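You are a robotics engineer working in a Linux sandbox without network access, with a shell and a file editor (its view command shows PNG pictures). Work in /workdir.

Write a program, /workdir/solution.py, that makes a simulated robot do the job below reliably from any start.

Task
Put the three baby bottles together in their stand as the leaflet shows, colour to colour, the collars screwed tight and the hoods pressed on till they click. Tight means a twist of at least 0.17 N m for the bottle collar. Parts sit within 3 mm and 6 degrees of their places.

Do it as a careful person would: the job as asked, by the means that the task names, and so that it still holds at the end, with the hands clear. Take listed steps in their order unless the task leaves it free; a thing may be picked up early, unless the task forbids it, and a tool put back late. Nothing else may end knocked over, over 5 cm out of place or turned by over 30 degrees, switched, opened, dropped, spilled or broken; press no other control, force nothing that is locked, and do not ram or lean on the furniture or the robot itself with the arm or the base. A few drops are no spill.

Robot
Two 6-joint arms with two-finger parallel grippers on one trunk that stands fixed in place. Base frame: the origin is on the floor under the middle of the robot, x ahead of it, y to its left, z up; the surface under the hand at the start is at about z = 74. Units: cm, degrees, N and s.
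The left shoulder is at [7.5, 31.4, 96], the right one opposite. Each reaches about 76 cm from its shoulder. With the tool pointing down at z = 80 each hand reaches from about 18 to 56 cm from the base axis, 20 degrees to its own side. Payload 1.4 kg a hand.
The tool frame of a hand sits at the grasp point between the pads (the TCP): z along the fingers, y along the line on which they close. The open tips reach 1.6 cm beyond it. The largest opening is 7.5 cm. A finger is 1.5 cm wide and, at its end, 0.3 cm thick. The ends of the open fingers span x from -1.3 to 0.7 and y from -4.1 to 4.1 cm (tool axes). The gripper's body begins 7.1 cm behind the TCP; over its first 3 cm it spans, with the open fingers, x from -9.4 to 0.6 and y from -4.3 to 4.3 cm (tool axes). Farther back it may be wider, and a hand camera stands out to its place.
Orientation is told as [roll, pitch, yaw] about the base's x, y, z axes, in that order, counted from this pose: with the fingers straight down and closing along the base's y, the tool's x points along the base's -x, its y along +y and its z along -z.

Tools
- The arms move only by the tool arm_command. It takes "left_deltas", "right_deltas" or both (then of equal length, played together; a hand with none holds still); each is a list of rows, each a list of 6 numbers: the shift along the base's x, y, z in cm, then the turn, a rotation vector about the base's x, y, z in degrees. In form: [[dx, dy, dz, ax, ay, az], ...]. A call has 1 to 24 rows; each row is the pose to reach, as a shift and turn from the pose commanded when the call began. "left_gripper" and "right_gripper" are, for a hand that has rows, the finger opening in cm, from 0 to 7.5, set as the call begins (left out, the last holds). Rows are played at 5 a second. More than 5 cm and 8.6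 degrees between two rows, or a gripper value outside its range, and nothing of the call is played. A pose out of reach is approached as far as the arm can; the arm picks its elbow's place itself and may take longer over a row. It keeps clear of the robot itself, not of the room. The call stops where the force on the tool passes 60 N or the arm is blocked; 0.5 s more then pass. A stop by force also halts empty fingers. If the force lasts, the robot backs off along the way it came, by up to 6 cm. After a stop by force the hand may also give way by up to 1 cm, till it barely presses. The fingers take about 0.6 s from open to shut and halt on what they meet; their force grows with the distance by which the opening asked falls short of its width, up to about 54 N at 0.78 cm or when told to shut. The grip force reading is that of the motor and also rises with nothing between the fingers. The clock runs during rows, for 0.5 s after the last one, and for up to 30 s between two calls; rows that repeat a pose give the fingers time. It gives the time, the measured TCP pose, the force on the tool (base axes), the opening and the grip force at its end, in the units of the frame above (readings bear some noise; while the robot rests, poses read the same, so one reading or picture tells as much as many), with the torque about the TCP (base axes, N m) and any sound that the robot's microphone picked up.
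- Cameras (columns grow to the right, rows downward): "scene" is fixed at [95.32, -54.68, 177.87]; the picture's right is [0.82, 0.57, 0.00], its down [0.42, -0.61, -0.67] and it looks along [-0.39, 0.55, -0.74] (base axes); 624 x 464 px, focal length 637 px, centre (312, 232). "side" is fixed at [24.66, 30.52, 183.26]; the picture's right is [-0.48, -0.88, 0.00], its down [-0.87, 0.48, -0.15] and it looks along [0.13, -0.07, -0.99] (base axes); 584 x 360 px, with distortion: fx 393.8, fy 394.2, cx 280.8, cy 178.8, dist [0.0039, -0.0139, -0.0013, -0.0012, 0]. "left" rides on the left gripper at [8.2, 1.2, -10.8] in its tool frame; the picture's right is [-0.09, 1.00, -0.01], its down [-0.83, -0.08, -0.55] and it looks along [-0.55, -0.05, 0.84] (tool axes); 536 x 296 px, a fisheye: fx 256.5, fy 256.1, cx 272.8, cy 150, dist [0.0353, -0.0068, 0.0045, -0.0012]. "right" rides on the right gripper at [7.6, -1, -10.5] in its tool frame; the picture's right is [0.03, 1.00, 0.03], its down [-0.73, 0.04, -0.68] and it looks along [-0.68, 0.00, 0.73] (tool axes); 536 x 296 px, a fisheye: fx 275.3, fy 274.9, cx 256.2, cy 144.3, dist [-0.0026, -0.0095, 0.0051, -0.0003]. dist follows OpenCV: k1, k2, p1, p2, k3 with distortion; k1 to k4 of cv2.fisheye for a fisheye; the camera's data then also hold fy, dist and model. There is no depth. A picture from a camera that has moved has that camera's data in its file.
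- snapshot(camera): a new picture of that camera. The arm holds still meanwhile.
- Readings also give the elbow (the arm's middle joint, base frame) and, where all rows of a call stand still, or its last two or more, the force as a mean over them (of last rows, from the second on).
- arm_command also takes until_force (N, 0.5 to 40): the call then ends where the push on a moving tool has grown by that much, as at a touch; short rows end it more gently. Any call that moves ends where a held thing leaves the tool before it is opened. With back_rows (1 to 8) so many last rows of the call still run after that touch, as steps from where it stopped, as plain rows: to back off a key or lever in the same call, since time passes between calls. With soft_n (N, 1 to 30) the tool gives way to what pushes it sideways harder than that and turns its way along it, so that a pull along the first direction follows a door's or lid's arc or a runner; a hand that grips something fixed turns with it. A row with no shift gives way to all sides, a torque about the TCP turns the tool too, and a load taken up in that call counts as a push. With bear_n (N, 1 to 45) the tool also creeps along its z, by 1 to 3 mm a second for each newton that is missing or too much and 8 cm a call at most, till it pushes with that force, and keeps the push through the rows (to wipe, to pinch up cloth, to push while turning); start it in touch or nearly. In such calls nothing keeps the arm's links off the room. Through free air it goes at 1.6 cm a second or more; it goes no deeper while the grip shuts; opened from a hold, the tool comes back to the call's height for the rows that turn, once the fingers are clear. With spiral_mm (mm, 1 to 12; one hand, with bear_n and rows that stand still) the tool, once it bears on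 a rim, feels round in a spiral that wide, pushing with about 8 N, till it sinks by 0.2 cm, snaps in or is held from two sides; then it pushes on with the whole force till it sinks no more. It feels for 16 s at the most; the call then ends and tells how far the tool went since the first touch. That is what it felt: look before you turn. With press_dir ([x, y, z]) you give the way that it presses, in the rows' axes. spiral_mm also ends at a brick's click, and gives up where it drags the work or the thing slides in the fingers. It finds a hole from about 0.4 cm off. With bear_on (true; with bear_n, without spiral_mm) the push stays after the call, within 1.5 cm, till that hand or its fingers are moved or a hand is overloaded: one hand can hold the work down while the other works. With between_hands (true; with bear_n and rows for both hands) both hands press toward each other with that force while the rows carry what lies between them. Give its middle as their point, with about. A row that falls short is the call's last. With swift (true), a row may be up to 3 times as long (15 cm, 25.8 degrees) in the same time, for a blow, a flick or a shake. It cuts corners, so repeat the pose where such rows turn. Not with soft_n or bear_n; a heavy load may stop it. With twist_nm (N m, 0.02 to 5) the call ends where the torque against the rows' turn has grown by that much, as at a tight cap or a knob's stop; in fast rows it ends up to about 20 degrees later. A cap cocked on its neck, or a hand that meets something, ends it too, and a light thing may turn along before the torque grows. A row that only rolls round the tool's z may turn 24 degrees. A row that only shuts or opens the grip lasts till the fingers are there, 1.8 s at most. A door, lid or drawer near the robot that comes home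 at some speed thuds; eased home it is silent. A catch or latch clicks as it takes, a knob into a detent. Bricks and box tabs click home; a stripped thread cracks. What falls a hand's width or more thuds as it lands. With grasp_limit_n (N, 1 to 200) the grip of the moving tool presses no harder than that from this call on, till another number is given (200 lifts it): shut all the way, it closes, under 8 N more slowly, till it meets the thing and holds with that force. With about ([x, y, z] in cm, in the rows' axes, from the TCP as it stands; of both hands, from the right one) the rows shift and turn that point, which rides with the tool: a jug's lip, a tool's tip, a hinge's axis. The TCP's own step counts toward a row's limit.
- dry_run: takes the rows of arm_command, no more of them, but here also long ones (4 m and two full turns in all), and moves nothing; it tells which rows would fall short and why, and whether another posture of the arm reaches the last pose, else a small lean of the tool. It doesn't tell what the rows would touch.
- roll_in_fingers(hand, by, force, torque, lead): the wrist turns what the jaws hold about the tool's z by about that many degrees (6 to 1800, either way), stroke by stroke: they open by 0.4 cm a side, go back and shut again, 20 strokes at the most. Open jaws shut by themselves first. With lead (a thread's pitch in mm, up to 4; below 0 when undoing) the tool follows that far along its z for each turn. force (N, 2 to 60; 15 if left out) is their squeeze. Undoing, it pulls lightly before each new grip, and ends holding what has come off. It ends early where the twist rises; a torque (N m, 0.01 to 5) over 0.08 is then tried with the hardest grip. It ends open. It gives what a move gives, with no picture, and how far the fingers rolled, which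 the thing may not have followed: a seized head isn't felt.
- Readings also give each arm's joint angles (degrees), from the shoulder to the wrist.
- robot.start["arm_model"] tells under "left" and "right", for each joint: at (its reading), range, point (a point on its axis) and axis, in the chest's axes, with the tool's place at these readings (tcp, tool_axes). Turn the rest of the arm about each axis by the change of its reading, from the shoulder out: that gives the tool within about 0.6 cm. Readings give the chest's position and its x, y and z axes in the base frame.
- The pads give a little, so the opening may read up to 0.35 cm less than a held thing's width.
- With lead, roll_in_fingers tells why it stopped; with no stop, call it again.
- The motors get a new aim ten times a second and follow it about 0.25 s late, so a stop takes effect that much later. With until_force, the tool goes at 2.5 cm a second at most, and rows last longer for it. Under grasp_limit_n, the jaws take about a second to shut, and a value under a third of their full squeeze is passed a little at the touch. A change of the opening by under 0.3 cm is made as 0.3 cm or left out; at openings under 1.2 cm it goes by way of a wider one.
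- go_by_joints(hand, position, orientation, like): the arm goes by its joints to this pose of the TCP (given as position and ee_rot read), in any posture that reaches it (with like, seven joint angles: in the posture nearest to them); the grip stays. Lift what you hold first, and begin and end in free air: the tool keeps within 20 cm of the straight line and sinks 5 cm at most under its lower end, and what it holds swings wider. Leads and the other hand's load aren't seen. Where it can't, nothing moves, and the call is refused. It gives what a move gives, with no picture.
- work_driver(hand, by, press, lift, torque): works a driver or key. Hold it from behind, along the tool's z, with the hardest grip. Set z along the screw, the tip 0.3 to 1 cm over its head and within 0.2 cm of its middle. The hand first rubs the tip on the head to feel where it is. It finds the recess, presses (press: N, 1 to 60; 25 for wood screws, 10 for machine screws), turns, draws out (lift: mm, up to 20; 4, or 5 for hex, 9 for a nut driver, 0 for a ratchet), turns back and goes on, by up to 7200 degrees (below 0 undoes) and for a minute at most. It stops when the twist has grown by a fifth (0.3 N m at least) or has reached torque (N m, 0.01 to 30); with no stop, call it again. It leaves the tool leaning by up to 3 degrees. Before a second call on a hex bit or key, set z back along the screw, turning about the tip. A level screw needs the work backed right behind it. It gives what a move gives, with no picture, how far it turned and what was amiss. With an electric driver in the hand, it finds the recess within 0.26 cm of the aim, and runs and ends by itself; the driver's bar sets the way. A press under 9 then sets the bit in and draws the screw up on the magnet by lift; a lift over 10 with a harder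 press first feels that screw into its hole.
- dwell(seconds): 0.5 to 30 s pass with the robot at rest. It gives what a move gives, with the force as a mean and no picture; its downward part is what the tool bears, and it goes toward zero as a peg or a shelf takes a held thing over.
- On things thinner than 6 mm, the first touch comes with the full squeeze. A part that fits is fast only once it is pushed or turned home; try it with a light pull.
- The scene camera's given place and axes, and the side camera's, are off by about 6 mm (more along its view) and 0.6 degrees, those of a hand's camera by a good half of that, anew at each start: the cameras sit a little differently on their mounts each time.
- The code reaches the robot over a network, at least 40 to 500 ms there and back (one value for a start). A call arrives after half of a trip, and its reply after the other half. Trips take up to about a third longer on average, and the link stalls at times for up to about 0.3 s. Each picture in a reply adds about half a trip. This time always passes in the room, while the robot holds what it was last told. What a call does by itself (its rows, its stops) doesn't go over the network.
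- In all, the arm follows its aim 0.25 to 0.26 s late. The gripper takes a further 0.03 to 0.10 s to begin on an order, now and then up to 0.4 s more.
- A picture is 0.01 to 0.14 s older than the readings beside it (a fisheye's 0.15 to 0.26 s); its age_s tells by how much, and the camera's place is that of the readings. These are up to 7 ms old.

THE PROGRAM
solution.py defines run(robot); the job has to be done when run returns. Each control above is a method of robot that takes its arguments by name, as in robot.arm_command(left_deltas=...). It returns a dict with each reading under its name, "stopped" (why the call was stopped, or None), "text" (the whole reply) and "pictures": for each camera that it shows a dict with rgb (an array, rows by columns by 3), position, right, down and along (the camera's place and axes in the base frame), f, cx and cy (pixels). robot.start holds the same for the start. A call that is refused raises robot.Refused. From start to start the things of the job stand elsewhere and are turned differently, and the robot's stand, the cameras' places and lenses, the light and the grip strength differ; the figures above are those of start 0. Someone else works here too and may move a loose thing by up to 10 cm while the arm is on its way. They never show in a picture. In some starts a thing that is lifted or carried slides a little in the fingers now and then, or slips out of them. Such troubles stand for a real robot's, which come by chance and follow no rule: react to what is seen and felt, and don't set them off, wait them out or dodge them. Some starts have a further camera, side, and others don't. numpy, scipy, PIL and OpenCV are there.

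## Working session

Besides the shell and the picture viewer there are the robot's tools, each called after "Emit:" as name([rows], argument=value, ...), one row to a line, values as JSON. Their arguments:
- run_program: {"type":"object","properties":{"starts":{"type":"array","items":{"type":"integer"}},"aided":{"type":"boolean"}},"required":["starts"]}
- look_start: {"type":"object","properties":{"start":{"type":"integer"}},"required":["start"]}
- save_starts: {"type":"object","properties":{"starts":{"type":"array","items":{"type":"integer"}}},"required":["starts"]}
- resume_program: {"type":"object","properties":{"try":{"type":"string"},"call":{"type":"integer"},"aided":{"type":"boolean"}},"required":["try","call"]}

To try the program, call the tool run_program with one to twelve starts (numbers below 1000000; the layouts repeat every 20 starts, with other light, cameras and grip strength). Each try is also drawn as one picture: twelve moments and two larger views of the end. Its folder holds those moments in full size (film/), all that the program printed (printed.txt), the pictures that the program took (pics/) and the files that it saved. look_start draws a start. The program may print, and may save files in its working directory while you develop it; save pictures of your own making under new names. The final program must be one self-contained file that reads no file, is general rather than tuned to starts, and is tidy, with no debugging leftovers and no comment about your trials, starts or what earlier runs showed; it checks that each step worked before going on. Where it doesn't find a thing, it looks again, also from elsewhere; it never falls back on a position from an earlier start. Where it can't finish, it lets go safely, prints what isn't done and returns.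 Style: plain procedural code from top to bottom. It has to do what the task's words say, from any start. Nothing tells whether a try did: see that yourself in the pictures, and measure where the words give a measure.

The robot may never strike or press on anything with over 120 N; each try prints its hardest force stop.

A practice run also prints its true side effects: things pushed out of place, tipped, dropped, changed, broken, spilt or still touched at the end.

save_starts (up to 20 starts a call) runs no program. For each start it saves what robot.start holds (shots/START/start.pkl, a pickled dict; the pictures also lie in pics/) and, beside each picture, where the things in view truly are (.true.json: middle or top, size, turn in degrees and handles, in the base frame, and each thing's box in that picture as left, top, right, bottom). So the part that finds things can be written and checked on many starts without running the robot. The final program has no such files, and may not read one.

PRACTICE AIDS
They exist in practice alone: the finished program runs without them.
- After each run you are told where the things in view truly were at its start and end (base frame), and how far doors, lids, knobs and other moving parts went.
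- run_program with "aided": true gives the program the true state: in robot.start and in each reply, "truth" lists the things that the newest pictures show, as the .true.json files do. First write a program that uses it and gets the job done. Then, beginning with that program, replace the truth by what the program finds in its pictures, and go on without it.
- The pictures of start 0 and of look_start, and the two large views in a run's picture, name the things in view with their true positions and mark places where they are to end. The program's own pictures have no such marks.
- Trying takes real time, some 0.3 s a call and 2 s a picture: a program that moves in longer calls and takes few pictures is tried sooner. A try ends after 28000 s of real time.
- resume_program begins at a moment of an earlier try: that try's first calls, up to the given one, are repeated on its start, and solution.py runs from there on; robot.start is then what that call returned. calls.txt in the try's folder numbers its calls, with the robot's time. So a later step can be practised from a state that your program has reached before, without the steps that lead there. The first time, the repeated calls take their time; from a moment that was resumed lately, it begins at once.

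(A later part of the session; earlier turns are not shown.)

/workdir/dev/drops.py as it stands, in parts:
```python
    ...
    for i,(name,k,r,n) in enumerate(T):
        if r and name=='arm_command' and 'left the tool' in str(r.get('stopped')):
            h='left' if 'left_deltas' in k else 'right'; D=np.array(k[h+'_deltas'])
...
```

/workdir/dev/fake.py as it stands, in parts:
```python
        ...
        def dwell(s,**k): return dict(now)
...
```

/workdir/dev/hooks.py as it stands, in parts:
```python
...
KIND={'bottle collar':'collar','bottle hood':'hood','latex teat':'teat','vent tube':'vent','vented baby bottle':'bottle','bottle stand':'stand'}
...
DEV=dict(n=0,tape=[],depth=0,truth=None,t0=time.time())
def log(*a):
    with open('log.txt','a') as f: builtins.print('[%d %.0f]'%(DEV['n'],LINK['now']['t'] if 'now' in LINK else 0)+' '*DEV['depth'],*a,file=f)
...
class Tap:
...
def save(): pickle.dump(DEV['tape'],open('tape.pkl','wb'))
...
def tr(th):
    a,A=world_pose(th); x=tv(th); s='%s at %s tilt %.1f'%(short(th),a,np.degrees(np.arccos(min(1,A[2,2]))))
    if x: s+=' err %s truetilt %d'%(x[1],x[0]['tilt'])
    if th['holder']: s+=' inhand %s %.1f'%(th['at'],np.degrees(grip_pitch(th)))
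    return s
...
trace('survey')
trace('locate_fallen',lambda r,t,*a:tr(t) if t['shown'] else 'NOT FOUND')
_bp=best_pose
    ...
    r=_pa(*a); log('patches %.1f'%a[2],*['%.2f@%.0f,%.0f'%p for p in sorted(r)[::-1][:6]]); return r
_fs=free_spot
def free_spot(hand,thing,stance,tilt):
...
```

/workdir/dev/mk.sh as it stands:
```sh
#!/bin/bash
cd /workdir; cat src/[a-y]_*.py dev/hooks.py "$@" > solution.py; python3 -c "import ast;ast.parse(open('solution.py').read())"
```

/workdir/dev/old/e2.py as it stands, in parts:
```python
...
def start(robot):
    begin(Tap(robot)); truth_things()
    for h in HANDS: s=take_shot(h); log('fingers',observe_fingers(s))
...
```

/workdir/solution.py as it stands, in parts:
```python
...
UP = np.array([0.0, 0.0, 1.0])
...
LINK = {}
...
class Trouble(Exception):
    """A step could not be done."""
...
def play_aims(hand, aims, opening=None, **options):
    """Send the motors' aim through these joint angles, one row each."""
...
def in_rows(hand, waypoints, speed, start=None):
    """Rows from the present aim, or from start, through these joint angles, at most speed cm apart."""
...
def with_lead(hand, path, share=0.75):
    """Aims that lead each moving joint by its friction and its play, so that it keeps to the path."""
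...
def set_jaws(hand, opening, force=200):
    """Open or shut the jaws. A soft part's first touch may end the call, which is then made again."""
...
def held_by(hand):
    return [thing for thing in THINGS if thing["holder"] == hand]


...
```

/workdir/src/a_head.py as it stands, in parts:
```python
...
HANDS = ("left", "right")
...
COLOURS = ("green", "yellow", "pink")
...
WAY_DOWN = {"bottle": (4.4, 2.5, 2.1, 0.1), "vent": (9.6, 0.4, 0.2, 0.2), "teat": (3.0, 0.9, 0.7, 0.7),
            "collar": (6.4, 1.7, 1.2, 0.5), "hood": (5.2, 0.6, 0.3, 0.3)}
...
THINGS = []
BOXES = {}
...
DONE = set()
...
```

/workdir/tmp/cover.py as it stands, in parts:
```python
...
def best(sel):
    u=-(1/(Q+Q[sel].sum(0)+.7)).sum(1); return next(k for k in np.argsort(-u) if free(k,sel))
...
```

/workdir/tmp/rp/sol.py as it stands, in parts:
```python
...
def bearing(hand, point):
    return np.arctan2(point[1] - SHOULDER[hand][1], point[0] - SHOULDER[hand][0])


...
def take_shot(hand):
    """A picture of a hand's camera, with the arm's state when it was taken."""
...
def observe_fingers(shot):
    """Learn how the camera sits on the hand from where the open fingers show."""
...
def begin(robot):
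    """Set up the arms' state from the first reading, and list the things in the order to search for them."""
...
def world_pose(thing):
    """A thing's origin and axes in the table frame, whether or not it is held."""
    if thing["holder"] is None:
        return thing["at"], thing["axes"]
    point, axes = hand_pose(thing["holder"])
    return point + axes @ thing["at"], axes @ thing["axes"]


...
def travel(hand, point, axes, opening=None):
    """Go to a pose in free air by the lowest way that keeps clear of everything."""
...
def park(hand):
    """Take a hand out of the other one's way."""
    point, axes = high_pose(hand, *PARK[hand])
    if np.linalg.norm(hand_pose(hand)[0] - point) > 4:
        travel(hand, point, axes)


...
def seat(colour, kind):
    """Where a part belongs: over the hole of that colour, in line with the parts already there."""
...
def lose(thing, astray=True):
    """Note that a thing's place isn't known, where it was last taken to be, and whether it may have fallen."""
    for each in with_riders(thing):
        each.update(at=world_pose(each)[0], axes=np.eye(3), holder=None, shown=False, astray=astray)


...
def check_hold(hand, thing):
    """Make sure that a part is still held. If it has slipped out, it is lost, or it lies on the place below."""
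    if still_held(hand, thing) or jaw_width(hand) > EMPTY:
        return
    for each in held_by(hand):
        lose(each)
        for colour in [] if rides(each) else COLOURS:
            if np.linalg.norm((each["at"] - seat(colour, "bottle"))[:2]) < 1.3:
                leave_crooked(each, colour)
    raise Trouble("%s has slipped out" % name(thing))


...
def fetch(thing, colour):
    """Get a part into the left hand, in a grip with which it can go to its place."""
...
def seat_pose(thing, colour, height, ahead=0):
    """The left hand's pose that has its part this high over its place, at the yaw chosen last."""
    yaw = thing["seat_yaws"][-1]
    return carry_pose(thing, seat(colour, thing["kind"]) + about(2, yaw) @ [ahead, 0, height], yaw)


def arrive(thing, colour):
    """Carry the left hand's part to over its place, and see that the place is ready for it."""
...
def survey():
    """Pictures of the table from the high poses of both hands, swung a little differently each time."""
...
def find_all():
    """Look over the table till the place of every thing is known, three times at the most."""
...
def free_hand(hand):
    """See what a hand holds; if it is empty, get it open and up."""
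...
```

```bash
cd /workdir && export OMP_NUM_THREADS=1 && cat > dev/inject.py <<'P'
# ---------------- dev: open the jaws in mid-carry to practise the recovery
import random
INJ=dict(rng=None,dropped=set(),skip=set(),fails={})
_follow2=follow
def follow(hand,path,opening=None):
    import sys as _s
    INJ['rng']=INJ['rng'] or random.Random(int(1e4*abs(LINK['robot'].start['left_force'][0]+LINK['robot'].start['left_position'][0]))+SEED)
    H=held_by(hand); key=None
    if H: key=('closed' if len(H)>1 else H[0]['kind'],int(H[0]['index'][0]))
    if key and _s._getframe(1).f_code.co_name=='travel' and key not in INJ['dropped'] and len(path)>6 and INJ['rng'].random()<PDROP.get(key[0],0):
        INJ['dropped'].add(key); rows=in_rows(hand,with_lead(hand,path),4.8); k=INJ['rng'].randint(2,len(rows)-2)
        play_aims(hand,rows[:k]); log('NOTE INJECT',hand,key[0],tr(H[0]))
        try: play_aims(hand,rows[k:k+2],7.5)
        except Trouble: pass
        set_jaws(hand,0)
        raise Trouble('injected drop')
    _follow2(hand,path,opening)
_steps=steps_left
def steps_left(): return [s for s in _steps() if s[1] not in INJ['skip'] and s[0] not in SKIP]
_work2=work
def work():
    try: _work2()
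    except Trouble as e:
        s=steps_left()[0]; INJ['fails'][s]=INJ['fails'].get(s,0)+(5 if 'cannot be found' in str(e) or 'out of reach' in str(e) else 1)
        if INJ['fails'][s]>=7: log('NOTE GIVE UP',s); INJ['skip'].add(s[1]); [t.update(gone=True) for t in lost_things()]
        raise
_lost=lost_things
def lost_things(): return [t for t in _lost() if not t.get('gone')]
P
echo "SEED=0; SKIP=(); PDROP=dict(bottle=.5,vent=.4,teat=.4,collar=.4,hood=.5,closed=.4)" > tmp/inj.py; bash dev/mk.sh tmp/inj.py dev/inject.py; cat dev/run_dev.py; cat dev/sum.sh; cp solution.py tmp/keep.py; bash dev/mk.sh; python3 dev/fake.py 0 5; cp tmp/keep.py solution.py
```

```text
_run,_work=run,work
def run(robot):
  g=globals(); g['print']=lambda *a:log('NOTE',*a)
  try:
    if 'STATE' in g:
        import base64,zlib; keep={k:g[k] for k in('take_shot','observe_fingers','work')}
        def first():
            g.update(keep)
            if g.get('FRESH'): return work()
            while steps_left(): fit_part(*steps_left()[0])
        g.update(begin=lambda r:restore(zlib.decompress(base64.b64decode(STATE)),robot),take_shot=lambda h:0,observe_fingers=lambda s:0,work=first); _run(robot)
    else: _run(Tap(robot))
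    log('DONE' if not steps_left() else 'NOTE unfinished','real %.0f'%(time.time()-DEV['t0']))
  except Exception: log(traceback.format_exc()[-900:])
  finally: save(); del g['print']
#!/bin/bash
# sum.sh RUN [width lines pattern]: troubles per start
for d in $(ls -dv /workdir/runs/$(printf %03d $1)_start*); do echo "== ${d##*/} slides $(grep -c SLID $d/log.txt) stuck: $(grep STUCK $d/log.txt | sed 's/^\[\([0-9]*\).*STUCK \(....\).* over \([-0-9.]*\) .*/\1\2:\3/' | head -14 | tr '\n' ' ')"; grep "TROUBLE\|heard\|REFUSED\|FALLEN\|Error\|NOTE${4:+\|$4}" $d/log.txt | grep -v "Trying again\|Not done\|heard: snap'\]" | sed 's/; the commanded pose is now the measured one//; s/truetilt/tt/' | cut -c1-${2:-150} | head -${3:-5}; done
0 Lgbot:10 Lybot:10 Lpbot:10 Lgven:10 Lyven:14 Lpven:22 Lttea:10 Lttea:10 Lttea:30 Lgcol:10 Lycol:14 Lpcol:22 Rghoo:22 Lghoo:10 Lyhoo:38 Lphoo:10
    [] [0 817]  lower phoo pink 
[0 824]   went_down phoo pink 
[0 827]    -> phoo at [43.97 20.8  13.25] tilt 0.5 inhand [0.26 0.   2.86] 10.0 over 0.30 off [-0.07  0.03]
[0 827]   -> phoo at [43.97 20.8  13.25] tilt 0.5 inhand [0.26 0.   2.86] 10.0 seat [44.04 20.76 12.95] left tcp [43.76 20.85 16.11] F [-0.3, 0.4, 0.5] M [0, 0, 0.6] w 4.52 g 0.1 || 
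[0 829]  check_seated phoo pink 
[0 830]   -> phoo at [44.04 20.76 12.95] tilt 0.0
[0 830]  press_home phoo pink 
[0 848]   -> phoo at [44.04 20.76 12.95] tilt 0.0 seat [44.04 20.76 12.95] left tcp [44.24 20.68 21.36] F [-0.3, 0.4, 0.5] M [0, 0, 0.6] w 6.40 g 0.1 || 

5 Lgbot:10 Lybot:10 Lpbot:10 Lgven:22 Lyven:14 Lpven:14 Lttea:10 Lttea:10 Lttea:10 Rgcol:10 Lgcol:10 Lycol:22 Lpcol:22 Rghoo:30 Lghoo:10 Lyhoo:14 Lphoo:38
    [] [0 865]  lower phoo pink 
[0 875]   went_down phoo pink 
[0 878]    -> phoo at [41.31  4.54 13.24] tilt 0.4 inhand [1.32 0.   2.62] 38.0 over 0.29 off [-0.06  0.04]
[0 878]   -> phoo at [41.31  4.54 13.24] tilt 0.4 inhand [1.32 0.   2.62] 38.0 seat [41.37  4.5  12.95] left tcp [40.79  4.73 16.13] F [0.2, -0.2, 0.4] M [0, 0, 0.6] w 4.52 g 0.0 || 
[0 880]  check_seated phoo pink 
[0 881]   -> phoo at [41.37  4.5  12.95] tilt 0.0
[0 881]  press_home phoo pink 
[0 894]   -> phoo at [41.37  4.5  12.95] tilt 0.0 seat [41.37  4.5  12.95] left tcp [41.55  4.38 21.37] F [0.2, -0.2, 0.4] M [0, 0, 0.6] w 6.40 g 0.0 || 
```

```bash
cd /workdir && echo "SEED=0; SKIP=('collar','hood'); PDROP=dict(bottle=.6,vent=.5,teat=.5,collar=.4,hood=.5,closed=.4)" > tmp/inj.py; bash dev/mk.sh tmp/inj.py dev/inject.py dev/run_dev.py
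```

```text
(no output)
```

Emit:
run_program(starts=[0,1,2,3], aided=true)

```text
start 0: the program ran to its end; ended at 740 s after 505 calls; force stops 0; side effects: none; picture: runs/038_start0/film.png
truly, at the start (base frame, cm): bottle stand middle [43.0, 29.2, 75.7], turned -83.0 degrees; vented baby bottle middle [31.9, 44.2, 80.1], turned -93.0 degrees; vent tube middle [40.9, 52.7, 80.4], turned 99.0 degrees; latex teat middle [55.7, -3.7, 75.9], turned -58.0 degrees; vented baby bottle middle [29.1, 54.9, 80.1], turned -68.0 degrees; vent tube middle [41.1, 59.2, 80.4], turned 161.0 degrees; latex teat middle [33.0, -2.4, 75.9], turned -85.0 degrees; vented baby bottle middle [25.9, 64.5, 80.1], turned -68.0 degrees; vent tube middle [41.3, 65.7, 80.4], turned -18.0 degrees; latex teat middle [50.0, 6.3, 75.9], turned -71.0 degrees; bottle collar middle [41.1, 8.1, 75.0], turned -64.0 degrees; bottle hood middle [58.0, -12.2, 76.4], turned -104.0 degrees; bottle collar middle [44.9, -4.2, 75.0], turned -93.0 degrees; bottle hood middle [49.3, -16.9, 76.4], turned -123.0 degrees; bottle collar middle [39.3, -14.4, 75.0], turned -68.0 degrees; bottle hood middle [33.0, 5.9, 76.4], turned -90.0 degrees
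truly, at the end (base frame, cm): bottle stand middle [43.0, 29.2, 75.7], turned -83.0 degrees; vented baby bottle middle [42.0, 37.6, 80.9], turned -111.0 degrees; vent tube middle [48.3, 59.0, 75.2], turned -29.0 degrees; latex teat middle [55.7, -3.7, 75.9], turned -58.0 degrees; vented baby bottle middle [43.1, 29.2, 80.9], turned -102.0 degrees; vent tube middle [43.1, 29.2, 83.4], turned 118.0 degrees; latex teat middle [43.1, 29.2, 89.1], turned -33.0 degrees; vented baby bottle middle [44.1, 20.8, 80.9], turned -44.0 degrees; vent tube middle [50.9, 52.6, 75.2], turned -36.0 degrees; latex teat middle [50.0, 6.3, 75.9], turned -71.0 degrees; bottle collar middle [41.1, 8.1, 75.0], turned -64.0 degrees; bottle hood middle [58.0, -12.2, 76.4], turned -104.0 degrees; bottle collar middle [44.9, -4.2, 75.0], turned -93.0 degrees; bottle hood middle [49.3, -16.9, 76.4], turned -123.0 degrees; bottle collar middle [39.3, -14.4, 75.0], turned -68.0 degrees; bottle hood middle [33.0, 5.9, 76.4], turned -90.0 degrees

start 1: the program ran to its end; ended at 711 s after 457 calls; force stops 0; side effects: none; picture: runs/038_start1/film.png
truly, at the start (base frame, cm): bottle stand middle [45.0, 19.5, 76.0], turned -111.0 degrees; vented baby bottle middle [35.1, 65.5, 80.4], turned -113.0 degrees; vent tube middle [46.3, 48.8, 80.8], turned 125.0 degrees; latex teat middle [29.0, 9.8, 76.2], turned -63.0 degrees; vented baby bottle middle [28.7, 44.3, 80.4], turned -109.0 degrees; vent tube middle [45.7, 61.8, 80.8], turned 73.0 degrees; latex teat middle [31.1, -8.3, 76.2], turned -75.0 degrees; vented baby bottle middle [31.0, 52.0, 80.4], turned -75.0 degrees; vent tube middle [46.0, 55.3, 80.8], turned 52.0 degrees; latex teat middle [32.4, -13.7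, 76.2], turned -65.0 degrees; bottle collar middle [41.3, -9.3, 75.4], turned -134.0 degrees; bottle hood middle [50.0, 2.7, 76.8], turned -58.0 degrees; bottle collar middle [36.6, -17.4, 75.4], turned -102.0 degrees; bottle hood middle [57.2, -2.2, 76.8], turned -78.0 degrees; bottle collar middle [41.7, -0.7, 75.4], turned -76.0 degrees; bottle hood middle [50.6, -7.4, 76.8], turned -84.0 degrees
truly, at the end (base frame, cm): bottle stand middle [45.0, 19.5, 76.0], turned -111.0 degrees; vented baby bottle middle [48.0, 27.4, 81.2], turned -168.0 degrees; vent tube middle [48.0, 27.3, 83.8], turned 97.0 degrees; latex teat middle [48.1, 27.4, 89.4], turned 39.0 degrees; vented baby bottle middle [32.9, 16.9, 76.9], turned 117.0 degrees; vent tube middle [45.7, 61.7, 80.8], turned 73.0 degrees; latex teat middle [41.9, 11.6, 89.4], turned -42.0 degrees; vented baby bottle middle [42.0, 11.6, 81.2], turned -147.0 degrees; vent tube middle [41.9, 11.6, 83.8], turned -12.0 degrees; latex teat middle [32.4, -13.7, 76.2], turned -65.0 degrees; bottle collar middle [41.3, -9.3, 75.4], turned -134.0 degrees; bottle hood middle [50.0, 2.7, 76.8], turned -58.0 degrees; bottle collar middle [36.6, -17.4, 75.4], turned -102.0 degrees; bottle hood middle [57.2, -2.2, 76.8], turned -78.0 degrees; bottle collar middle [41.7, -0.7, 75.4], turned -76.0 degrees; bottle hood middle [50.6, -7.4, 76.8], turned -84.0 degrees

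start 2: the program ran to its end; ended at 722 s after 526 calls; force stops 0; side effects: none; picture: runs/038_start2/film.png
truly, at the start (base frame, cm): bottle stand middle [44.4, 17.1, 75.0], turned -93.0 degrees; vented baby bottle middle [43.1, 51.1, 79.4], turned -141.0 degrees; vent tube middle [60.4, 44.5, 79.7], turned 140.0 degrees; latex teat middle [32.7, -5.5, 75.2], turned -101.0 degrees; vented baby bottle middle [46.5, 42.1, 79.4], turned -100.0 degrees; vent tube middle [57.9, 57.2, 79.7], turned -99.0 degrees; latex teat middle [36.3, -11.9, 75.2], turned -92.0 degrees; vented baby bottle middle [31.9, 29.2, 79.4], turned -94.0 degrees; vent tube middle [59.1, 50.9, 79.7], turned 144.0 degrees; latex teat middle [30.4, -18.3, 75.2], turned -74.0 degrees; bottle collar middle [44.8, -8.7, 74.3], turned -76.0 degrees; bottle hood middle [56.5, -5.1, 75.7], turned -107.0 degrees; bottle collar middle [45.8, -1.6, 74.3], turned -121.0 degrees; bottle hood middle [52.3, -21.5, 75.7], turned -86.0 degrees; bottle collar middle [41.2, -24.6, 74.3], turned -55.0 degrees; bottle hood middle [57.2, 7.0, 75.7], turned -92.0 degrees
truly, at the end (base frame, cm): bottle stand middle [44.4, 17.1, 75.0], turned -93.0 degrees; vented baby bottle middle [44.7, 25.5, 80.2], turned -177.0 degrees; vent tube middle [42.7, 25.5, 86.7], turned -145.0 degrees; latex teat middle [44.0, 8.5, 88.4], turned -64.0 degrees; vented baby bottle middle [69.9, 22.3, 75.8], turned -24.0 degrees; vent tube middle [57.7, 57.2, 79.7], turned -100.0 degrees; latex teat middle [36.3, -11.9, 75.2], turned -92.0 degrees; vented baby bottle middle [44.1, 8.5, 80.2], turned -126.0 degrees; vent tube middle [44.1, 8.5, 82.7], turned 112.0 degrees; latex teat middle [30.4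, -18.3, 75.2], turned -74.0 degrees; bottle collar middle [44.8, -8.7, 74.3], turned -76.0 degrees; bottle hood middle [56.5, -5.1, 75.7], turned -107.0 degrees; bottle collar middle [45.8, -1.6, 74.3], turned -121.0 degrees; bottle hood middle [52.3, -21.5, 75.7], turned -86.0 degrees; bottle collar middle [41.2, -24.6, 74.3], turned -55.0 degrees; bottle hood middle [57.2, 7.0, 75.7], turned -92.0 degrees

start 3: the program ran to its end; ended at 853 s after 568 calls; force stops 0; side effects: yellow bottle on the floor; picture: runs/038_start3/film.png
truly, at the start (base frame, cm): bottle stand middle [41.1, 20.5, 76.1], turned -100.0 degrees; vented baby bottle middle [35.4, 60.2, 80.5], turned -128.0 degrees; vent tube middle [46.2, 60.8, 80.8], turned -34.0 degrees; latex teat middle [30.0, 8.3, 76.3], turned -89.0 degrees; vented baby bottle middle [25.5, 32.8, 80.5], turned -102.0 degrees; vent tube middle [44.0, 54.7, 80.8], turned 63.0 degrees; latex teat middle [30.3, 2.3, 76.3], turned -123.0 degrees; vented baby bottle middle [22.1, 50.4, 80.5], turned -98.0 degrees; vent tube middle [41.7, 48.6, 80.8], turned -149.0 degrees; latex teat middle [31.4, -18.3, 76.3], turned -79.0 degrees; bottle collar middle [38.4, -1.4, 75.4], turned -105.0 degrees; bottle hood middle [52.7, -14.2, 76.8], turned -63.0 degrees; bottle collar middle [44.3, -19.5, 75.4], turned -65.0 degrees; bottle hood middle [59.4, 4.1, 76.8], turned -85.0 degrees; bottle collar middle [41.2, -8.2, 75.4], turned -90.0 degrees; bottle hood middle [55.5, -4.3, 76.8], turned -77.0 degrees
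truly, at the end (base frame, cm): bottle stand middle [41.1, 20.5, 76.1], turned -100.0 degrees; vented baby bottle middle [40.9, 67.6, 76.9], turned 143.0 degrees; vent tube middle [46.2, 60.8, 80.8], turned -34.0 degrees; latex teat middle [39.8, 12.3, 89.5], turned -26.0 degrees; vented baby bottle middle [-64.8, 234.5, 2.9], turned 87.0 degrees; vent tube middle [43.9, 54.7, 80.8], turned 63.0 degrees; latex teat middle [30.3, 2.3, 76.3], turned -123.0 degrees; vented baby bottle middle [39.7, 12.3, 81.3], turned -138.0 degrees; vent tube middle [39.8, 12.3, 83.8], turned 124.0 degrees; latex teat middle [31.4, -18.3, 76.3], turned -79.0 degrees; bottle collar middle [38.4, -1.4, 75.4], turned -105.0 degrees; bottle hood middle [52.7, -14.2, 76.8], turned -63.0 degrees; bottle collar middle [44.3, -19.5, 75.4], turned -65.0 degrees; bottle hood middle [59.4, 4.1, 76.8], turned -85.0 degrees; bottle collar middle [41.2, -8.2, 75.4], turned -90.0 degrees; bottle hood middle [55.5, -4.3, 76.8], turned -77.0 degrees
```

```bash
cd /workdir; cat > dev/rec.sh <<'P'
#!/bin/bash
# rec.sh RUN [width]: what followed each drop
for d in $(ls -dv /workdir/runs/$(printf %03d $1)_start${3:-*}); do echo "== ${d##*/}"; python3 - $d/log.txt <<'Q' | cut -c1-${2:-130}
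import sys,re
on=0; fal=0; last=''
for l in open(sys.argv[1]):
    l=re.sub(r' +',' ',l.strip()).replace('; the commanded pose is now the measured one','').replace('truetilt','tt').replace('[ ','['); l=re.sub(r'(\.\d)\d',r'\1',l) if ' pick ' not in l else l; l=re.sub(r'^\[(\d+) \d+\]',r'\1',l)
    if 'INJECT' in l or 'left the tool' in l: on=1
    if 'locate_fallen' in l: fal=1; best=[]; continue
    if fal and ' lead ' in l: best.append(float(l.split('score ')[1].split()[0]))
    if fal and '->' in l:
        fal=0
        if 'NOT FOUND' not in l or 'NOT FOUND' not in last: print(l,sorted(best)[::-1][:3])
        last=l
    elif 'INJECT' in l: print('*',l.split(' tilt')[0].replace('NOTE INJECT ','')); last=''
    elif any(k in l for k in('GIVE UP','Error','STUCK',' DONE','crack')) or ('Trying again' in l and 'injected' not in l and 'slipped out' not in l): print(l.replace('NOTE Trying again:','!'))
    elif on and (' pick ' in l or 'free_spot' in l or 'SLID' in l): print(l)
    elif on and 'check_seated' in l: on=0; print(l)
Q
done
P
bash dev/rec.sh 38
```

```text
== 038_start0
* 102 left bottle pbot at [35.9 55.3 17.3]
143 -> pbot at [26.9 54.0 2.5] tilt 90.0 err [-0.7 0.4 0.0] tt 90 [2.9, 0.9, 0.5]
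143 pick left pbot -3.08 -0.73
167 check_seated pbot pink
* 178 left vent gven at [41.9 45.6 23.9]
180 pick left gven 0.23 0.17
185 ! the jaws did not shut on the green vent.
267 -> NOT FOUND [1.3, 1.1, 0.9]
307 NOTE GIVE UP ('vent', 'green')
307 ! the green vent cannot be found.
347 pick left yven 0.72 0.24
374 check_seated yven yellow
* 388 left vent pven at [47.6 49.1 23.8]
429 -> pven at [52.6 56.2 1.7] tilt 81.0 err [-0.3 0.7 -0. ] tt 81 [2.5, 1.0, 0.6]
429 NOTE GIVE UP ('vent', 'pink')
429 ! the pink vent is out of reach.
469 pick left ttea -0.88 0.17
502 check_seated ttea yellow
505 DONE real 896
== 038_start1
* 80 left bottle ybot at [28.2 44.2 11.6]
121 -> ybot at [69.8 15.2 2.5] tilt 90.0 err [23.1 -18.0 -4.3] tt 0 [1.1, 0.6, 0.5]
121 NOTE GIVE UP ('bottle', 'yellow')
121 ! the yellow bottle is out of reach.
161 -> ybot at [72.4 5.9 2.5] tilt 90.0 err [22.5 -15.6 -4.3] tt 0 [1.0, 0.7, 0.7]
161 pick left pbot 0.73 0.17
186 check_seated pbot pink
* 230 left vent pven at [50.1 36.8 26.6]
271 -> ybot at [69.7 15.0 2.5] tilt 90.0 err [29.6 -2.2 -4.3] tt 0 [0.8, 0.6, 0.4]
271 -> pven at [56.2 33.0 1.7] tilt 81.0 err [0.1 0.3 -0.1 ] tt 81 [3.6, 1.4, 0.9]
271 pick left pven -0.51 0.24
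283 free_spot left pven grip 95 stance 81 tilt 81 [35. 30. 1.7] yaw 45
289 pick left pven 0.83 -0.45
314 check_seated pven pink
* 325 left teat ttea at [29.2 10.0 9.2]
369 -> ttea at [29. 10.5 0.0] tilt 0.0 err [0.3 0. 0.0] tt 0 [3.1, 1.3, 0.9]
369 -> NOT FOUND [0.7, 0.6, 0.6]
409 -> ybot at [38.3 20.2 2.5] tilt 90.0 err [0.2 0.2 -0.0] tt 90 [2.5, 0.6, 0.3]
409 pick left ttea -1.75 0.17
432 check_seated ttea green
457 DONE real 928
== 038_start2
* 84 left bottle ybot at [47.4 27.1 16.9]
125 -> ybot at [68.0 16.2 2.5] tilt 90.0 err [0.6 -0.4 0.0] tt 90 [2.4, 0.6, 0.5]
125 NOTE GIVE UP ('bottle', 'yellow')
125 ! the yellow bottle is out of reach.
165 pick left pbot -0.04 0.17
192 check_seated pbot pink
* 207 left vent gven at [44.5 24.9 23.3]
209 pick left gven -0.12 0.17
217 ! the jaws did not shut on the green vent.
299 -> NOT FOUND [1.0, 0.8, 0.2]
339 NOTE GIVE UP ('vent', 'green')
339 ! the green vent cannot be found.
379 pick left pven 0.36 0.66
* 392 left vent pven at [44.1 8.3 23.2]
394 pick left pven -0.51 0.24
426 check_seated pven pink
* 439 left teat ttea at [32.6 -5.4 8.6]
483 -> ttea at [32.5 -5.5 0.0] tilt 0.0 err [0.2 -0.3 0.0] tt 0 [4.4, 2.1, 1.1]
483 pick left ttea -0.93 0.17
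523 check_seated ttea pink
526 DONE real 856
== 038_start3
* 54 left bottle gbot at [36.2 60. 14.5]
135 -> gbot at [38.5 62.5 2.5] tilt 90.0 err [1.2 -0.1 0.0] tt 90 [3.1, 0.5, 0.5]
135 NOTE GIVE UP ('bottle', 'green')
135 ! the green bottle is out of reach.
175 pick left ybot 0.13 0.10
* 186 left bottle ybot at [32.3 29.8 7.0]
270 -> NOT FOUND [0.7, 0.6, 0.6]
310 NOTE GIVE UP ('bottle', 'yellow')
310 ! the yellow bottle cannot be found.
350 pick left pbot 0.60 0.17
* 360 left bottle pbot at [37.5 37.3 6.5]
404 pick left pbot 0.22 0.17
415 ! the stand does not show where it was.
469 check_seated pbot pink
* 481 left vent pven at [42.9 48.4 23.9]
522 -> NOT FOUND [0.8, 0.8, 0.1]
522 pick left pven 0.46 0.17
543 check_seated pven pink
568 DONE real 1023
```

```bash
cd /workdir && python3 - <<'P'
import cv2,numpy as np,glob
ims=[]
for s in range(4):
    f=sorted(glob.glob(f'runs/038_start{s}/film/*'))
    f=[x for x in f if 'scene' in x] or f
    im=cv2.imread(f[-1]); print(f[-1],im.shape); ims.append(cv2.resize(im,(780,580)))
cv2.imwrite('tmp/m.jpg',np.vstack([np.hstack(ims[:2]),np.hstack(ims[2:])]))
P
```

```text
runs/038_start0/film/11_740s.png (400, 640, 3)
runs/038_start1/film/11_711s.png (400, 640, 3)
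runs/038_start2/film/11_722s.png (400, 640, 3)
runs/038_start3/film/11_853s.png (400, 640, 3)
```

View /workdir/tmp/m.jpg

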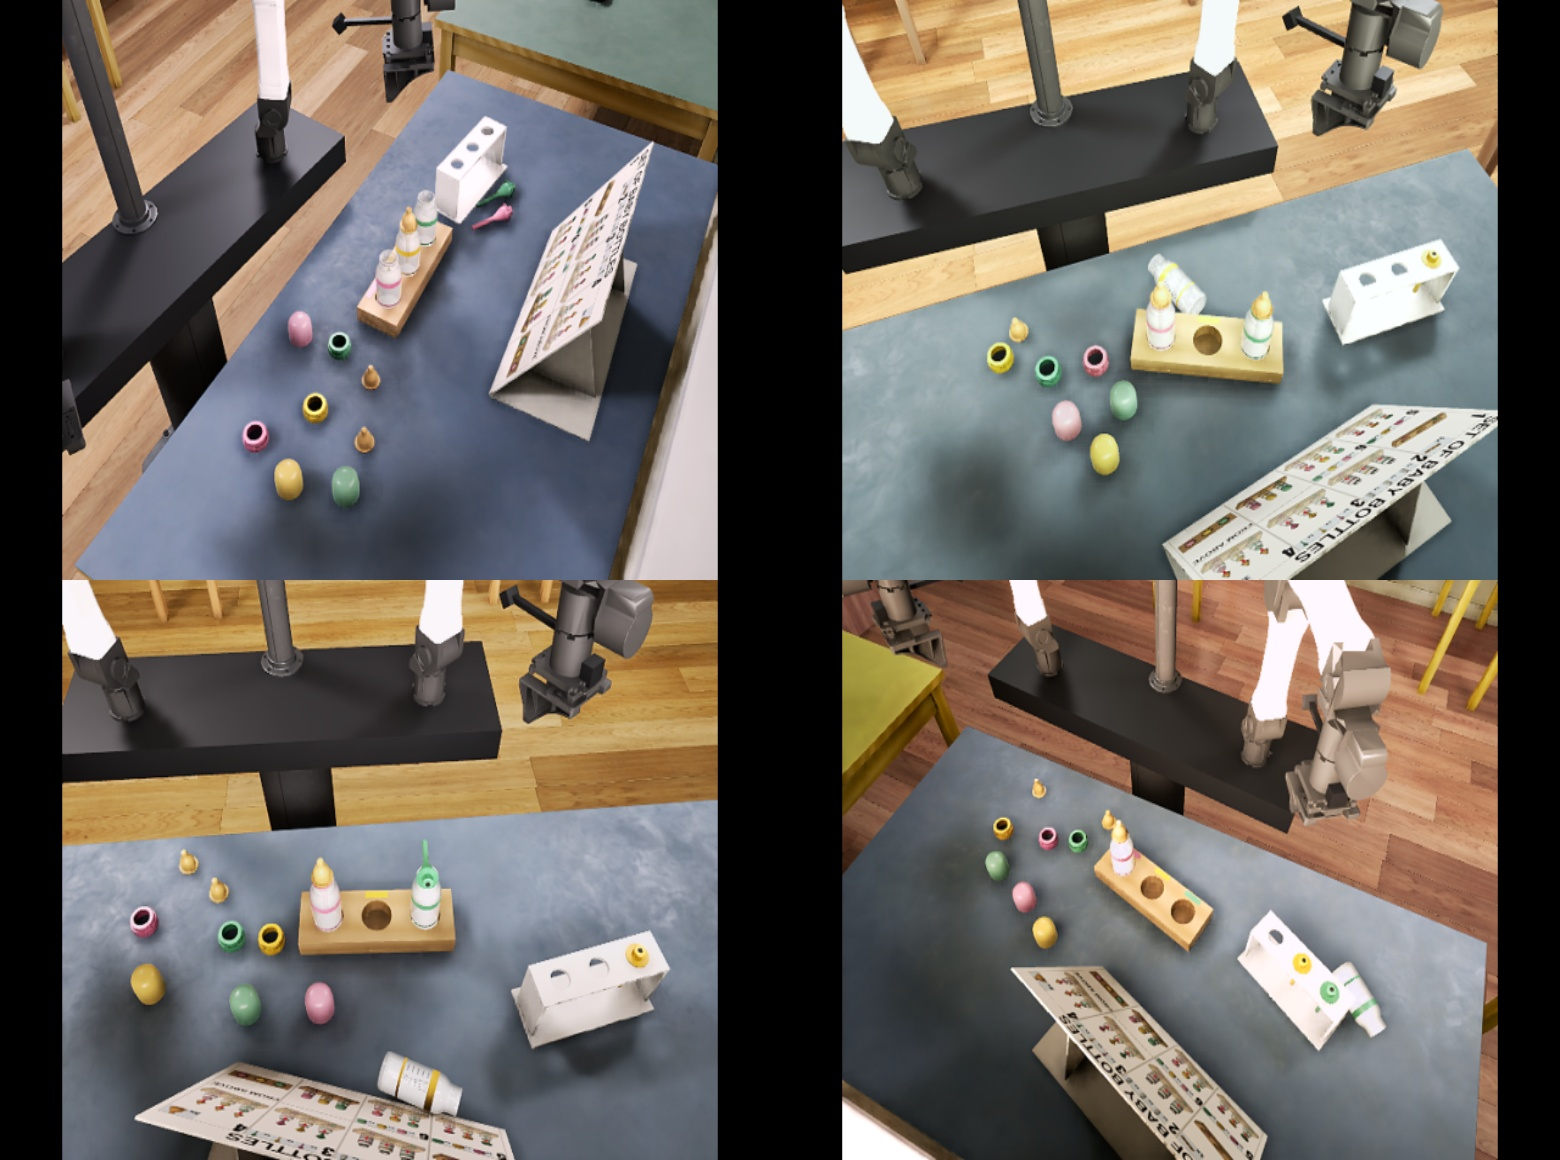

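```bash
cd /workdir && cat > dev/scatter.py <<'P'
import random
INJ={}
_follow2=follow
def follow(hand,path,opening=None):
    import sys as _s
    H=held_by(hand)
    if H and _s._getframe(1).f_code.co_name=='travel':
        n=2 if INJ['speed']>3 else 4
        rows=in_rows(hand,with_lead(hand,path),INJ['speed']); k=INJ['rng'].randint(min(1,len(rows)),max(1,len(rows)-n))
        play_aims(hand,rows[:k]); INJ['from']=world_pose(H[0])[0]
        try: play_aims(hand,rows[k:k+4] or rows[-1:],7.5)
        except Trouble: pass
        raise Trouble('injected drop')
    _follow2(hand,path,opening)
def run(robot):
  globals()['print']=lambda *a:log('NOTE',*a)
  try:
    INJ['rng']=random.Random(int(1e4*abs(robot.start['left_force'][0]+robot.start['left_position'][0]))); robot=Tap(robot)
    begin(robot)
    for hand in HANDS: observe_fingers(take_shot(hand))
    find_all(); i=INJ['rng'].randint(0,1)
    def truth(): return robot.snapshot(camera='scene')['truth']
    for kind in ('hood','collar','teat','bottle','vent'):
        for c,th in zip(COLOURS,[t for t in THINGS if t['kind']==kind]):
            i+=1; INJ.update(speed=(4.8,1.8)[i%2]); INJ.pop('from',0); T0=truth()
            try: fetch(th,c); arrive(th,c) if kind=='bottle' else (th['seat_yaws'].append(bearing('left',seat(c,kind))),travel('left',*seat_pose(th,c,WAY_DOWN[kind][0])))
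            except Trouble as e: log('x',e)
            try:
                lose(th)
                for h in HANDS: set_jaws(h,7.5); free_hand(h); park(h)
            except Trouble as e: log('x',e)
            if 'from' not in INJ: continue
            robot.dwell(seconds=5); T=truth()
            N=[t for t in T if KIND.get(t['name'])==kind and not any(u['name']==t['name'] and np.linalg.norm(np.subtract(u['centre'],t['centre']))<.15 for u in T0)]
            log('SCAT',kind,INJ['speed'],*np.round(INJ['from'],1),'to',*(np.round(np.r_[N[0]['centre']-DEV['z0']*UP,N[0]['tilt']],1) if N else ['none']))
            for t in N[:1]:
                m=t['centre']-DEV['z0']*UP; r=6 if kind=='bottle' and t['tilt']>30 else 2.3
                if m[2]>0: BOXES['x%d'%i]=(m,np.eye(3),-np.array([r,r,m[2]]),np.array([r,r,m[2]]))
    survey()
  except Exception: log(traceback.format_exc()[-900:])
  finally: save()
P
bash dev/mk.sh dev/scatter.py
```

```text
(no output)
```

Emit:
run_program(starts=[4,5,6,7,9,10], aided=true)

```text
start 4: the program ran to its end; ended at 561 s after 373 calls; force stops 0; side effects: yellow bottle on the floor; picture: runs/039_start4/film.png
truly, at the start (base frame, cm): bottle stand middle [45.9, 29.1, 76.1], turned -100.0 degrees; vented baby bottle middle [33.9, 59.2, 80.5], turned -103.0 degrees; vent tube middle [54.1, 50.0, 80.9], turned 22.0 degrees; latex teat middle [34.2, 16.6, 76.3], turned -125.0 degrees; vented baby bottle middle [29.8, 38.1, 80.5], turned -72.0 degrees; vent tube middle [49.8, 55.0, 80.9], turned 10.0 degrees; latex teat middle [32.9, 1.9, 76.3], turned -44.0 degrees; vented baby bottle middle [28.8, 54.0, 80.5], turned -58.0 degrees; vent tube middle [45.6, 59.9, 80.9], turned 132.0 degrees; latex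 teat middle [29.0, -5.3, 76.3], turned -58.0 degrees; bottle collar middle [43.4, -17.4, 75.5], turned -103.0 degrees; bottle hood middle [54.2, -16.8, 76.8], turned -85.0 degrees; bottle collar middle [43.6, -6.3, 75.5], turned -117.0 degrees; bottle hood middle [44.5, 3.0, 76.8], turned -68.0 degrees; bottle collar middle [38.3, -0.7, 75.5], turned -107.0 degrees; bottle hood middle [51.2, -3.0, 76.8], turned -90.0 degrees
truly, at the end (base frame, cm): bottle stand middle [45.9, 29.1, 76.1], turned -100.0 degrees; vented baby bottle middle [38.6, 38.6, 77.0], turned 150.0 degrees; vent tube middle [54.0, 50.0, 80.9], turned 22.0 degrees; latex teat middle [31.4, 14.1, 75.5], turned 3.0 degrees; vented baby bottle middle [-69.6, 50.8, 6.5], turned 42.0 degrees; vent tube middle [54.2, 42.1, 75.6], turned 41.0 degrees; latex teat middle [30.2, 19.4, 75.5], turned 19.0 degrees; vented baby bottle middle [47.2, 28.0, 80.3], turned -152.0 degrees; vent tube middle [45.6, 59.9, 80.9], turned 137.0 degrees; latex teat middle [39.6, 5.1, 76.3], turned -37.0 degrees; bottle collar middle [41.8, -17.2, 75.5], turned -103.0 degrees; bottle hood middle [34.8, 6.9, 76.8], turned -51.0 degrees; bottle collar middle [55.4, 16.3, 75.5], turned -80.0 degrees; bottle hood middle [45.9, 10.0, 76.8], turned 45.0 degrees; bottle collar middle [37.5, -0.7, 75.5], turned -99.0 degrees; bottle hood middle [51.4, -3.2, 76.8], turned -87.0 degrees

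start 5: the program ran to its end; ended at 569 s after 360 calls; force stops 0; side effects: none; picture: runs/039_start5/film.png
truly, at the start (base frame, cm): bottle stand middle [42.7, 12.9, 76.6], turned -99.0 degrees; vented baby bottle middle [36.3, 44.2, 81.0], turned -125.0 degrees; vent tube middle [49.9, 53.7, 81.3], turned -114.0 degrees; latex teat middle [29.6, 0.0, 76.8], turned -93.0 degrees; vented baby bottle middle [38.8, 55.6, 81.0], turned -76.0 degrees; vent tube middle [48.7, 47.3, 81.3], turned -27.0 degrees; latex teat middle [28.6, -6.9, 76.8], turned -118.0 degrees; vented baby bottle middle [36.3, 36.7, 81.0], turned -66.0 degrees; vent tube middle [47.5, 40.9, 81.3], turned -131.0 degrees; latex teat middle [28.9, -13.2, 76.8], turned -85.0 degrees; bottle collar middle [37.2, -24.4, 75.9], turned -88.0 degrees; bottle hood middle [62.4, -16.6, 77.3], turned -111.0 degrees; bottle collar middle [32.0, 7.0, 75.9], turned -111.0 degrees; bottle hood middle [39.7, -9.0, 77.3], turned -108.0 degrees; bottle collar middle [36.6, -14.3, 75.9], turned -76.0 degrees; bottle hood middle [52.6, -10.9, 77.3], turned -103.0 degrees
truly, at the end (base frame, cm): bottle stand middle [42.7, 12.9, 76.6], turned -99.0 degrees; vented baby bottle middle [44.0, 21.4, 81.8], turned 167.0 degrees; vent tube middle [55.3, 46.6, 76.1], turned 144.0 degrees; latex teat middle [43.9, 14.3, 76.7], turned -55.0 degrees; vented baby bottle middle [34.4, 43.3, 77.4], turned 121.0 degrees; vent tube middle [52.8, 30.3, 76.1], turned -72.0 degrees; latex teat middle [28.3, -6.6, 76.8], turned -118.0 degrees; vented baby bottle middle [36.6, 36.6, 81.0], turned -60.0 degrees; vent tube middle [47.3, 40.8, 81.3], turned -146.0 degrees; latex teat middle [35.1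, -10.1, 76.0], turned 95.0 degrees; bottle collar middle [37.1, -21.2, 75.9], turned 163.0 degrees; bottle hood middle [50.8, -24.0, 77.2], turned -64.0 degrees; bottle collar middle [34.6, 7.7, 75.9], turned -110.0 degrees; bottle hood middle [40.3, -7.5, 77.2], turned -53.0 degrees; bottle collar middle [32.3, -19.3, 75.9], turned 21.0 degrees; bottle hood middle [37.8, -2.7, 77.2], turned -109.0 degrees

start 6: the program ran to its end; ended at 542 s after 349 calls; force stops 0; side effects: green hood on the floor; picture: runs/039_start6/film.png
truly, at the start (base frame, cm): bottle stand middle [47.7, 21.3, 75.2], turned -129.0 degrees; vented baby bottle middle [31.7, 62.1, 79.6], turned -59.0 degrees; vent tube middle [53.9, 52.7, 79.9], turned -24.0 degrees; latex teat middle [56.6, -2.6, 75.4], turned -65.0 degrees; vented baby bottle middle [35.3, 30.9, 79.6], turned -72.0 degrees; vent tube middle [46.6, 41.9, 79.9], turned -157.0 degrees; latex teat middle [31.4, 0.1, 75.4], turned -81.0 degrees; vented baby bottle middle [30.0, 48.9, 79.6], turned -81.0 degrees; vent tube middle [50.3, 47.3, 79.9], turned -79.0 degrees; latex teat middle [49.3, -3.4, 75.4], turned -116.0 degrees; bottle collar middle [42.6, -8.8, 74.5], turned -79.0 degrees; bottle hood middle [51.1, -18.5, 75.9], turned -123.0 degrees; bottle collar middle [38.7, -0.4, 74.5], turned -88.0 degrees; bottle hood middle [34.5, -6.8, 75.9], turned -108.0 degrees; bottle collar middle [42.1, -21.0, 74.5], turned -44.0 degrees; bottle hood middle [33.9, -17.8, 75.9], turned -82.0 degrees
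truly, at the end (base frame, cm): bottle stand middle [47.7, 21.3, 75.2], turned -129.0 degrees; vented baby bottle middle [24.6, 55.8, 76.0], turned -42.0 degrees; vent tube middle [54.1, 52.7, 79.9], turned -31.0 degrees; latex teat middle [35.5, 1.9, 74.5], turned -20.0 degrees; vented baby bottle middle [36.9, 30.1, 79.6], turned -74.0 degrees; vent tube middle [49.7, 29.2, 78.1], turned 147.0 degrees; latex teat middle [42.2, 3.7, 74.5], turned -123.0 degrees; vented baby bottle middle [42.5, 29.3, 79.6], turned -120.0 degrees; vent tube middle [50.9, 37.7, 78.4], turned -91.0 degrees; latex teat middle [48.9, -12.5, 75.4], turned -118.0 degrees; bottle collar middle [42.6, -8.8, 74.5], turned -79.0 degrees; bottle hood middle [32.8, 91.3, 1.8], turned 53.0 degrees; bottle collar middle [47.6, 5.7, 74.5], turned -141.0 degrees; bottle hood middle [34.5, -6.0, 75.9], turned -108.0 degrees; bottle collar middle [44.4, -15.4, 74.5], turned -36.0 degrees; bottle hood middle [52.4, 3.9, 75.9], turned -130.0 degrees

start 7: the program ran to its end; ended at 568 s after 366 calls; force stops 0; side effects: latex teat on the floor; picture: runs/039_start7/film.png
truly, at the start (base frame, cm): bottle stand middle [48.4, 19.2, 75.0], turned -103.0 degrees; vented baby bottle middle [31.3, 35.3, 79.4], turned -99.0 degrees; vent tube middle [54.2, 59.2, 79.8], turned 159.0 degrees; latex teat middle [26.3, 6.2, 75.2], turned -95.0 degrees; vented baby bottle middle [32.1, 46.7, 79.4], turned -99.0 degrees; vent tube middle [49.2, 47.1, 79.8], turned 91.0 degrees; latex teat middle [26.7, -9.3, 75.2], turned -50.0 degrees; vented baby bottle middle [30.0, 61.6, 79.4], turned -43.0 degrees; vent tube middle [51.7, 53.2, 79.8], turned -176.0 degrees; latex teat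 middle [26.4, -14.8, 75.2], turned -99.0 degrees; bottle collar middle [39.5, -21.2, 74.4], turned -95.0 degrees; bottle hood middle [40.0, -2.7, 75.8], turned -91.0 degrees; bottle collar middle [37.3, 6.3, 74.4], turned -120.0 degrees; bottle hood middle [55.7, -7.4, 75.8], turned -89.0 degrees; bottle collar middle [39.1, -10.6, 74.4], turned -92.0 degrees; bottle hood middle [57.6, 6.1, 75.8], turned -58.0 degrees
truly, at the end (base frame, cm): bottle stand middle [48.4, 19.2, 75.0], turned -103.0 degrees; vented baby bottle middle [25.1, 35.7, 75.9], turned -124.0 degrees; vent tube middle [54.0, 58.8, 79.8], turned 165.0 degrees; latex teat middle [-22.6, 68.1, 0.4], turned -91.0 degrees; vented baby bottle middle [34.4, 19.9, 75.9], turned -107.0 degrees; vent tube middle [39.6, 31.0, 74.5], turned 40.0 degrees; latex teat middle [32.7, -6.9, 75.2], turned -41.0 degrees; vented baby bottle middle [31.4, 10.4, 75.9], turned -71.0 degrees; vent tube middle [51.6, 52.9, 79.8], turned -172.0 degrees; latex teat middle [33.2, -2.2, 74.4], turned -147.0 degrees; bottle collar middle [39.3, -21.2, 74.4], turned -95.0 degrees; bottle hood middle [49.8, 15.2, 79.2], turned -68.0 degrees; bottle collar middle [21.9, 11.2, 74.4], turned -29.0 degrees; bottle hood middle [68.9, 17.2, 75.6], turned -7.0 degrees; bottle collar middle [41.6, 4.2, 74.4], turned -73.0 degrees; bottle hood middle [55.5, -3.5, 75.7], turned 34.0 degrees

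start 9: the program ran to its end; ended at 598 s after 363 calls; force stops 0; side effects: none; picture: runs/039_start9/film.png
truly, at the start (base frame, cm): bottle stand middle [47.2, 15.3, 76.4], turned -116.0 degrees; vented baby bottle middle [33.5, 40.8, 80.8], turned -119.0 degrees; vent tube middle [51.6, 51.2, 81.1], turned -134.0 degrees; latex teat middle [27.6, -2.5, 76.6], turned -84.0 degrees; vented baby bottle middle [32.3, 50.3, 80.8], turned -51.0 degrees; vent tube middle [46.7, 39.2, 81.1], turned 19.0 degrees; latex teat middle [54.1, -0.1, 76.6], turned -75.0 degrees; vented baby bottle middle [33.3, 60.1, 80.8], turned -79.0 degrees; vent tube middle [49.2, 45.2, 81.1], turned -40.0 degrees; latex teat middle [56.4, -13.9, 76.6], turned -118.0 degrees; bottle collar middle [30.1, 6.9, 75.7], turned -90.0 degrees; bottle hood middle [33.8, -14.1, 77.1], turned -116.0 degrees; bottle collar middle [43.2, -8.6, 75.7], turned -71.0 degrees; bottle hood middle [33.9, -5.1, 77.1], turned -100.0 degrees; bottle collar middle [41.4, -26.6, 75.7], turned -119.0 degrees; bottle hood middle [41.1, -2.8, 77.1], turned -66.0 degrees
truly, at the end (base frame, cm): bottle stand middle [47.2, 15.3, 76.4], turned -116.0 degrees; vented baby bottle middle [57.2, 10.8, 77.2], turned 88.0 degrees; vent tube middle [52.6, 47.0, 89.6], turned -139.0 degrees; latex teat middle [49.9, 3.0, 76.6], turned -84.0 degrees; vented baby bottle middle [36.1, 36.2, 77.2], turned -113.0 degrees; vent tube middle [29.2, 24.5, 75.9], turned 59.0 degrees; latex teat middle [51.6, 6.1, 76.6], turned -72.0 degrees; vented baby bottle middle [25.6, 49.7, 77.2], turned 59.0 degrees; vent tube middle [63.3, 27.5, 75.9], turned -175.0 degrees; latex teat middle [36.1,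 -2.3, 75.7], turned -30.0 degrees; bottle collar middle [40.9, 10.3, 79.1], turned -80.0 degrees; bottle hood middle [39.5, -2.8, 77.0], turned -153.0 degrees; bottle collar middle [42.5, -7.7, 75.7], turned -67.0 degrees; bottle hood middle [47.2, 15.2, 78.7], turned -165.0 degrees; bottle collar middle [42.1, -10.4, 76.9], turned -96.0 degrees; bottle hood middle [35.2, 1.0, 77.1], turned -61.0 degrees

start 10: the program ran to its end; ended at 572 s after 362 calls; force stops 0; side effects: none; picture: runs/039_start10/film.png
truly, at the start (base frame, cm): bottle stand middle [39.7, 22.9, 76.0], turned -105.0 degrees; vented baby bottle middle [22.0, 61.9, 80.4], turned -106.0 degrees; vent tube middle [52.2, 62.5, 80.7], turned -152.0 degrees; latex teat middle [27.3, 1.0, 76.2], turned -65.0 degrees; vented baby bottle middle [24.4, 52.3, 80.4], turned -84.0 degrees; vent tube middle [48.7, 57.1, 80.7], turned -162.0 degrees; latex teat middle [28.3, -12.3, 76.2], turned -76.0 degrees; vented baby bottle middle [30.8, 42.2, 80.4], turned -46.0 degrees; vent tube middle [45.1, 51.6, 80.7], turned 166.0 degrees; latex teat middle [38.9, 4.5, 76.2], turned -104.0 degrees; bottle collar middle [43.0, -14.9, 75.3], turned -64.0 degrees; bottle hood middle [50.6, -3.6, 76.7], turned -97.0 degrees; bottle collar middle [41.2, -3.7, 75.3], turned -57.0 degrees; bottle hood middle [34.1, -17.8, 76.7], turned -110.0 degrees; bottle collar middle [28.0, 13.8, 75.3], turned -62.0 degrees; bottle hood middle [58.5, -9.6, 76.7], turned -60.0 degrees
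truly, at the end (base frame, cm): bottle stand middle [39.7, 22.9, 76.0], turned -105.0 degrees; vented baby bottle middle [36.5, 59.6, 76.8], turned 164.0 degrees; vent tube middle [55.3, 52.2, 75.5], turned 88.0 degrees; latex teat middle [32.3, 5.7, 76.2], turned -56.0 degrees; vented baby bottle middle [44.5, 41.6, 76.8], turned 42.0 degrees; vent tube middle [44.8, 32.6, 78.0], turned 171.0 degrees; latex teat middle [30.4, -1.9, 76.2], turned -61.0 degrees; vented baby bottle middle [28.3, 34.5, 76.8], turned 82.0 degrees; vent tube middle [55.5, 40.4, 75.5], turned -170.0 degrees; latex teat middle [43.4, 21.7, 79.6], turned -79.0 degrees; bottle collar middle [41.8, -15.4, 75.3], turned -65.0 degrees; bottle hood middle [59.7, 4.9, 76.6], turned -159.0 degrees; bottle collar middle [54.9, 13.8, 75.3], turned -118.0 degrees; bottle hood middle [75.7, -2.2, 76.6], turned -105.0 degrees; bottle collar middle [29.0, 14.0, 75.3], turned -63.0 degrees; bottle hood middle [37.3, -12.1, 76.6], turned -56.0 degrees
```

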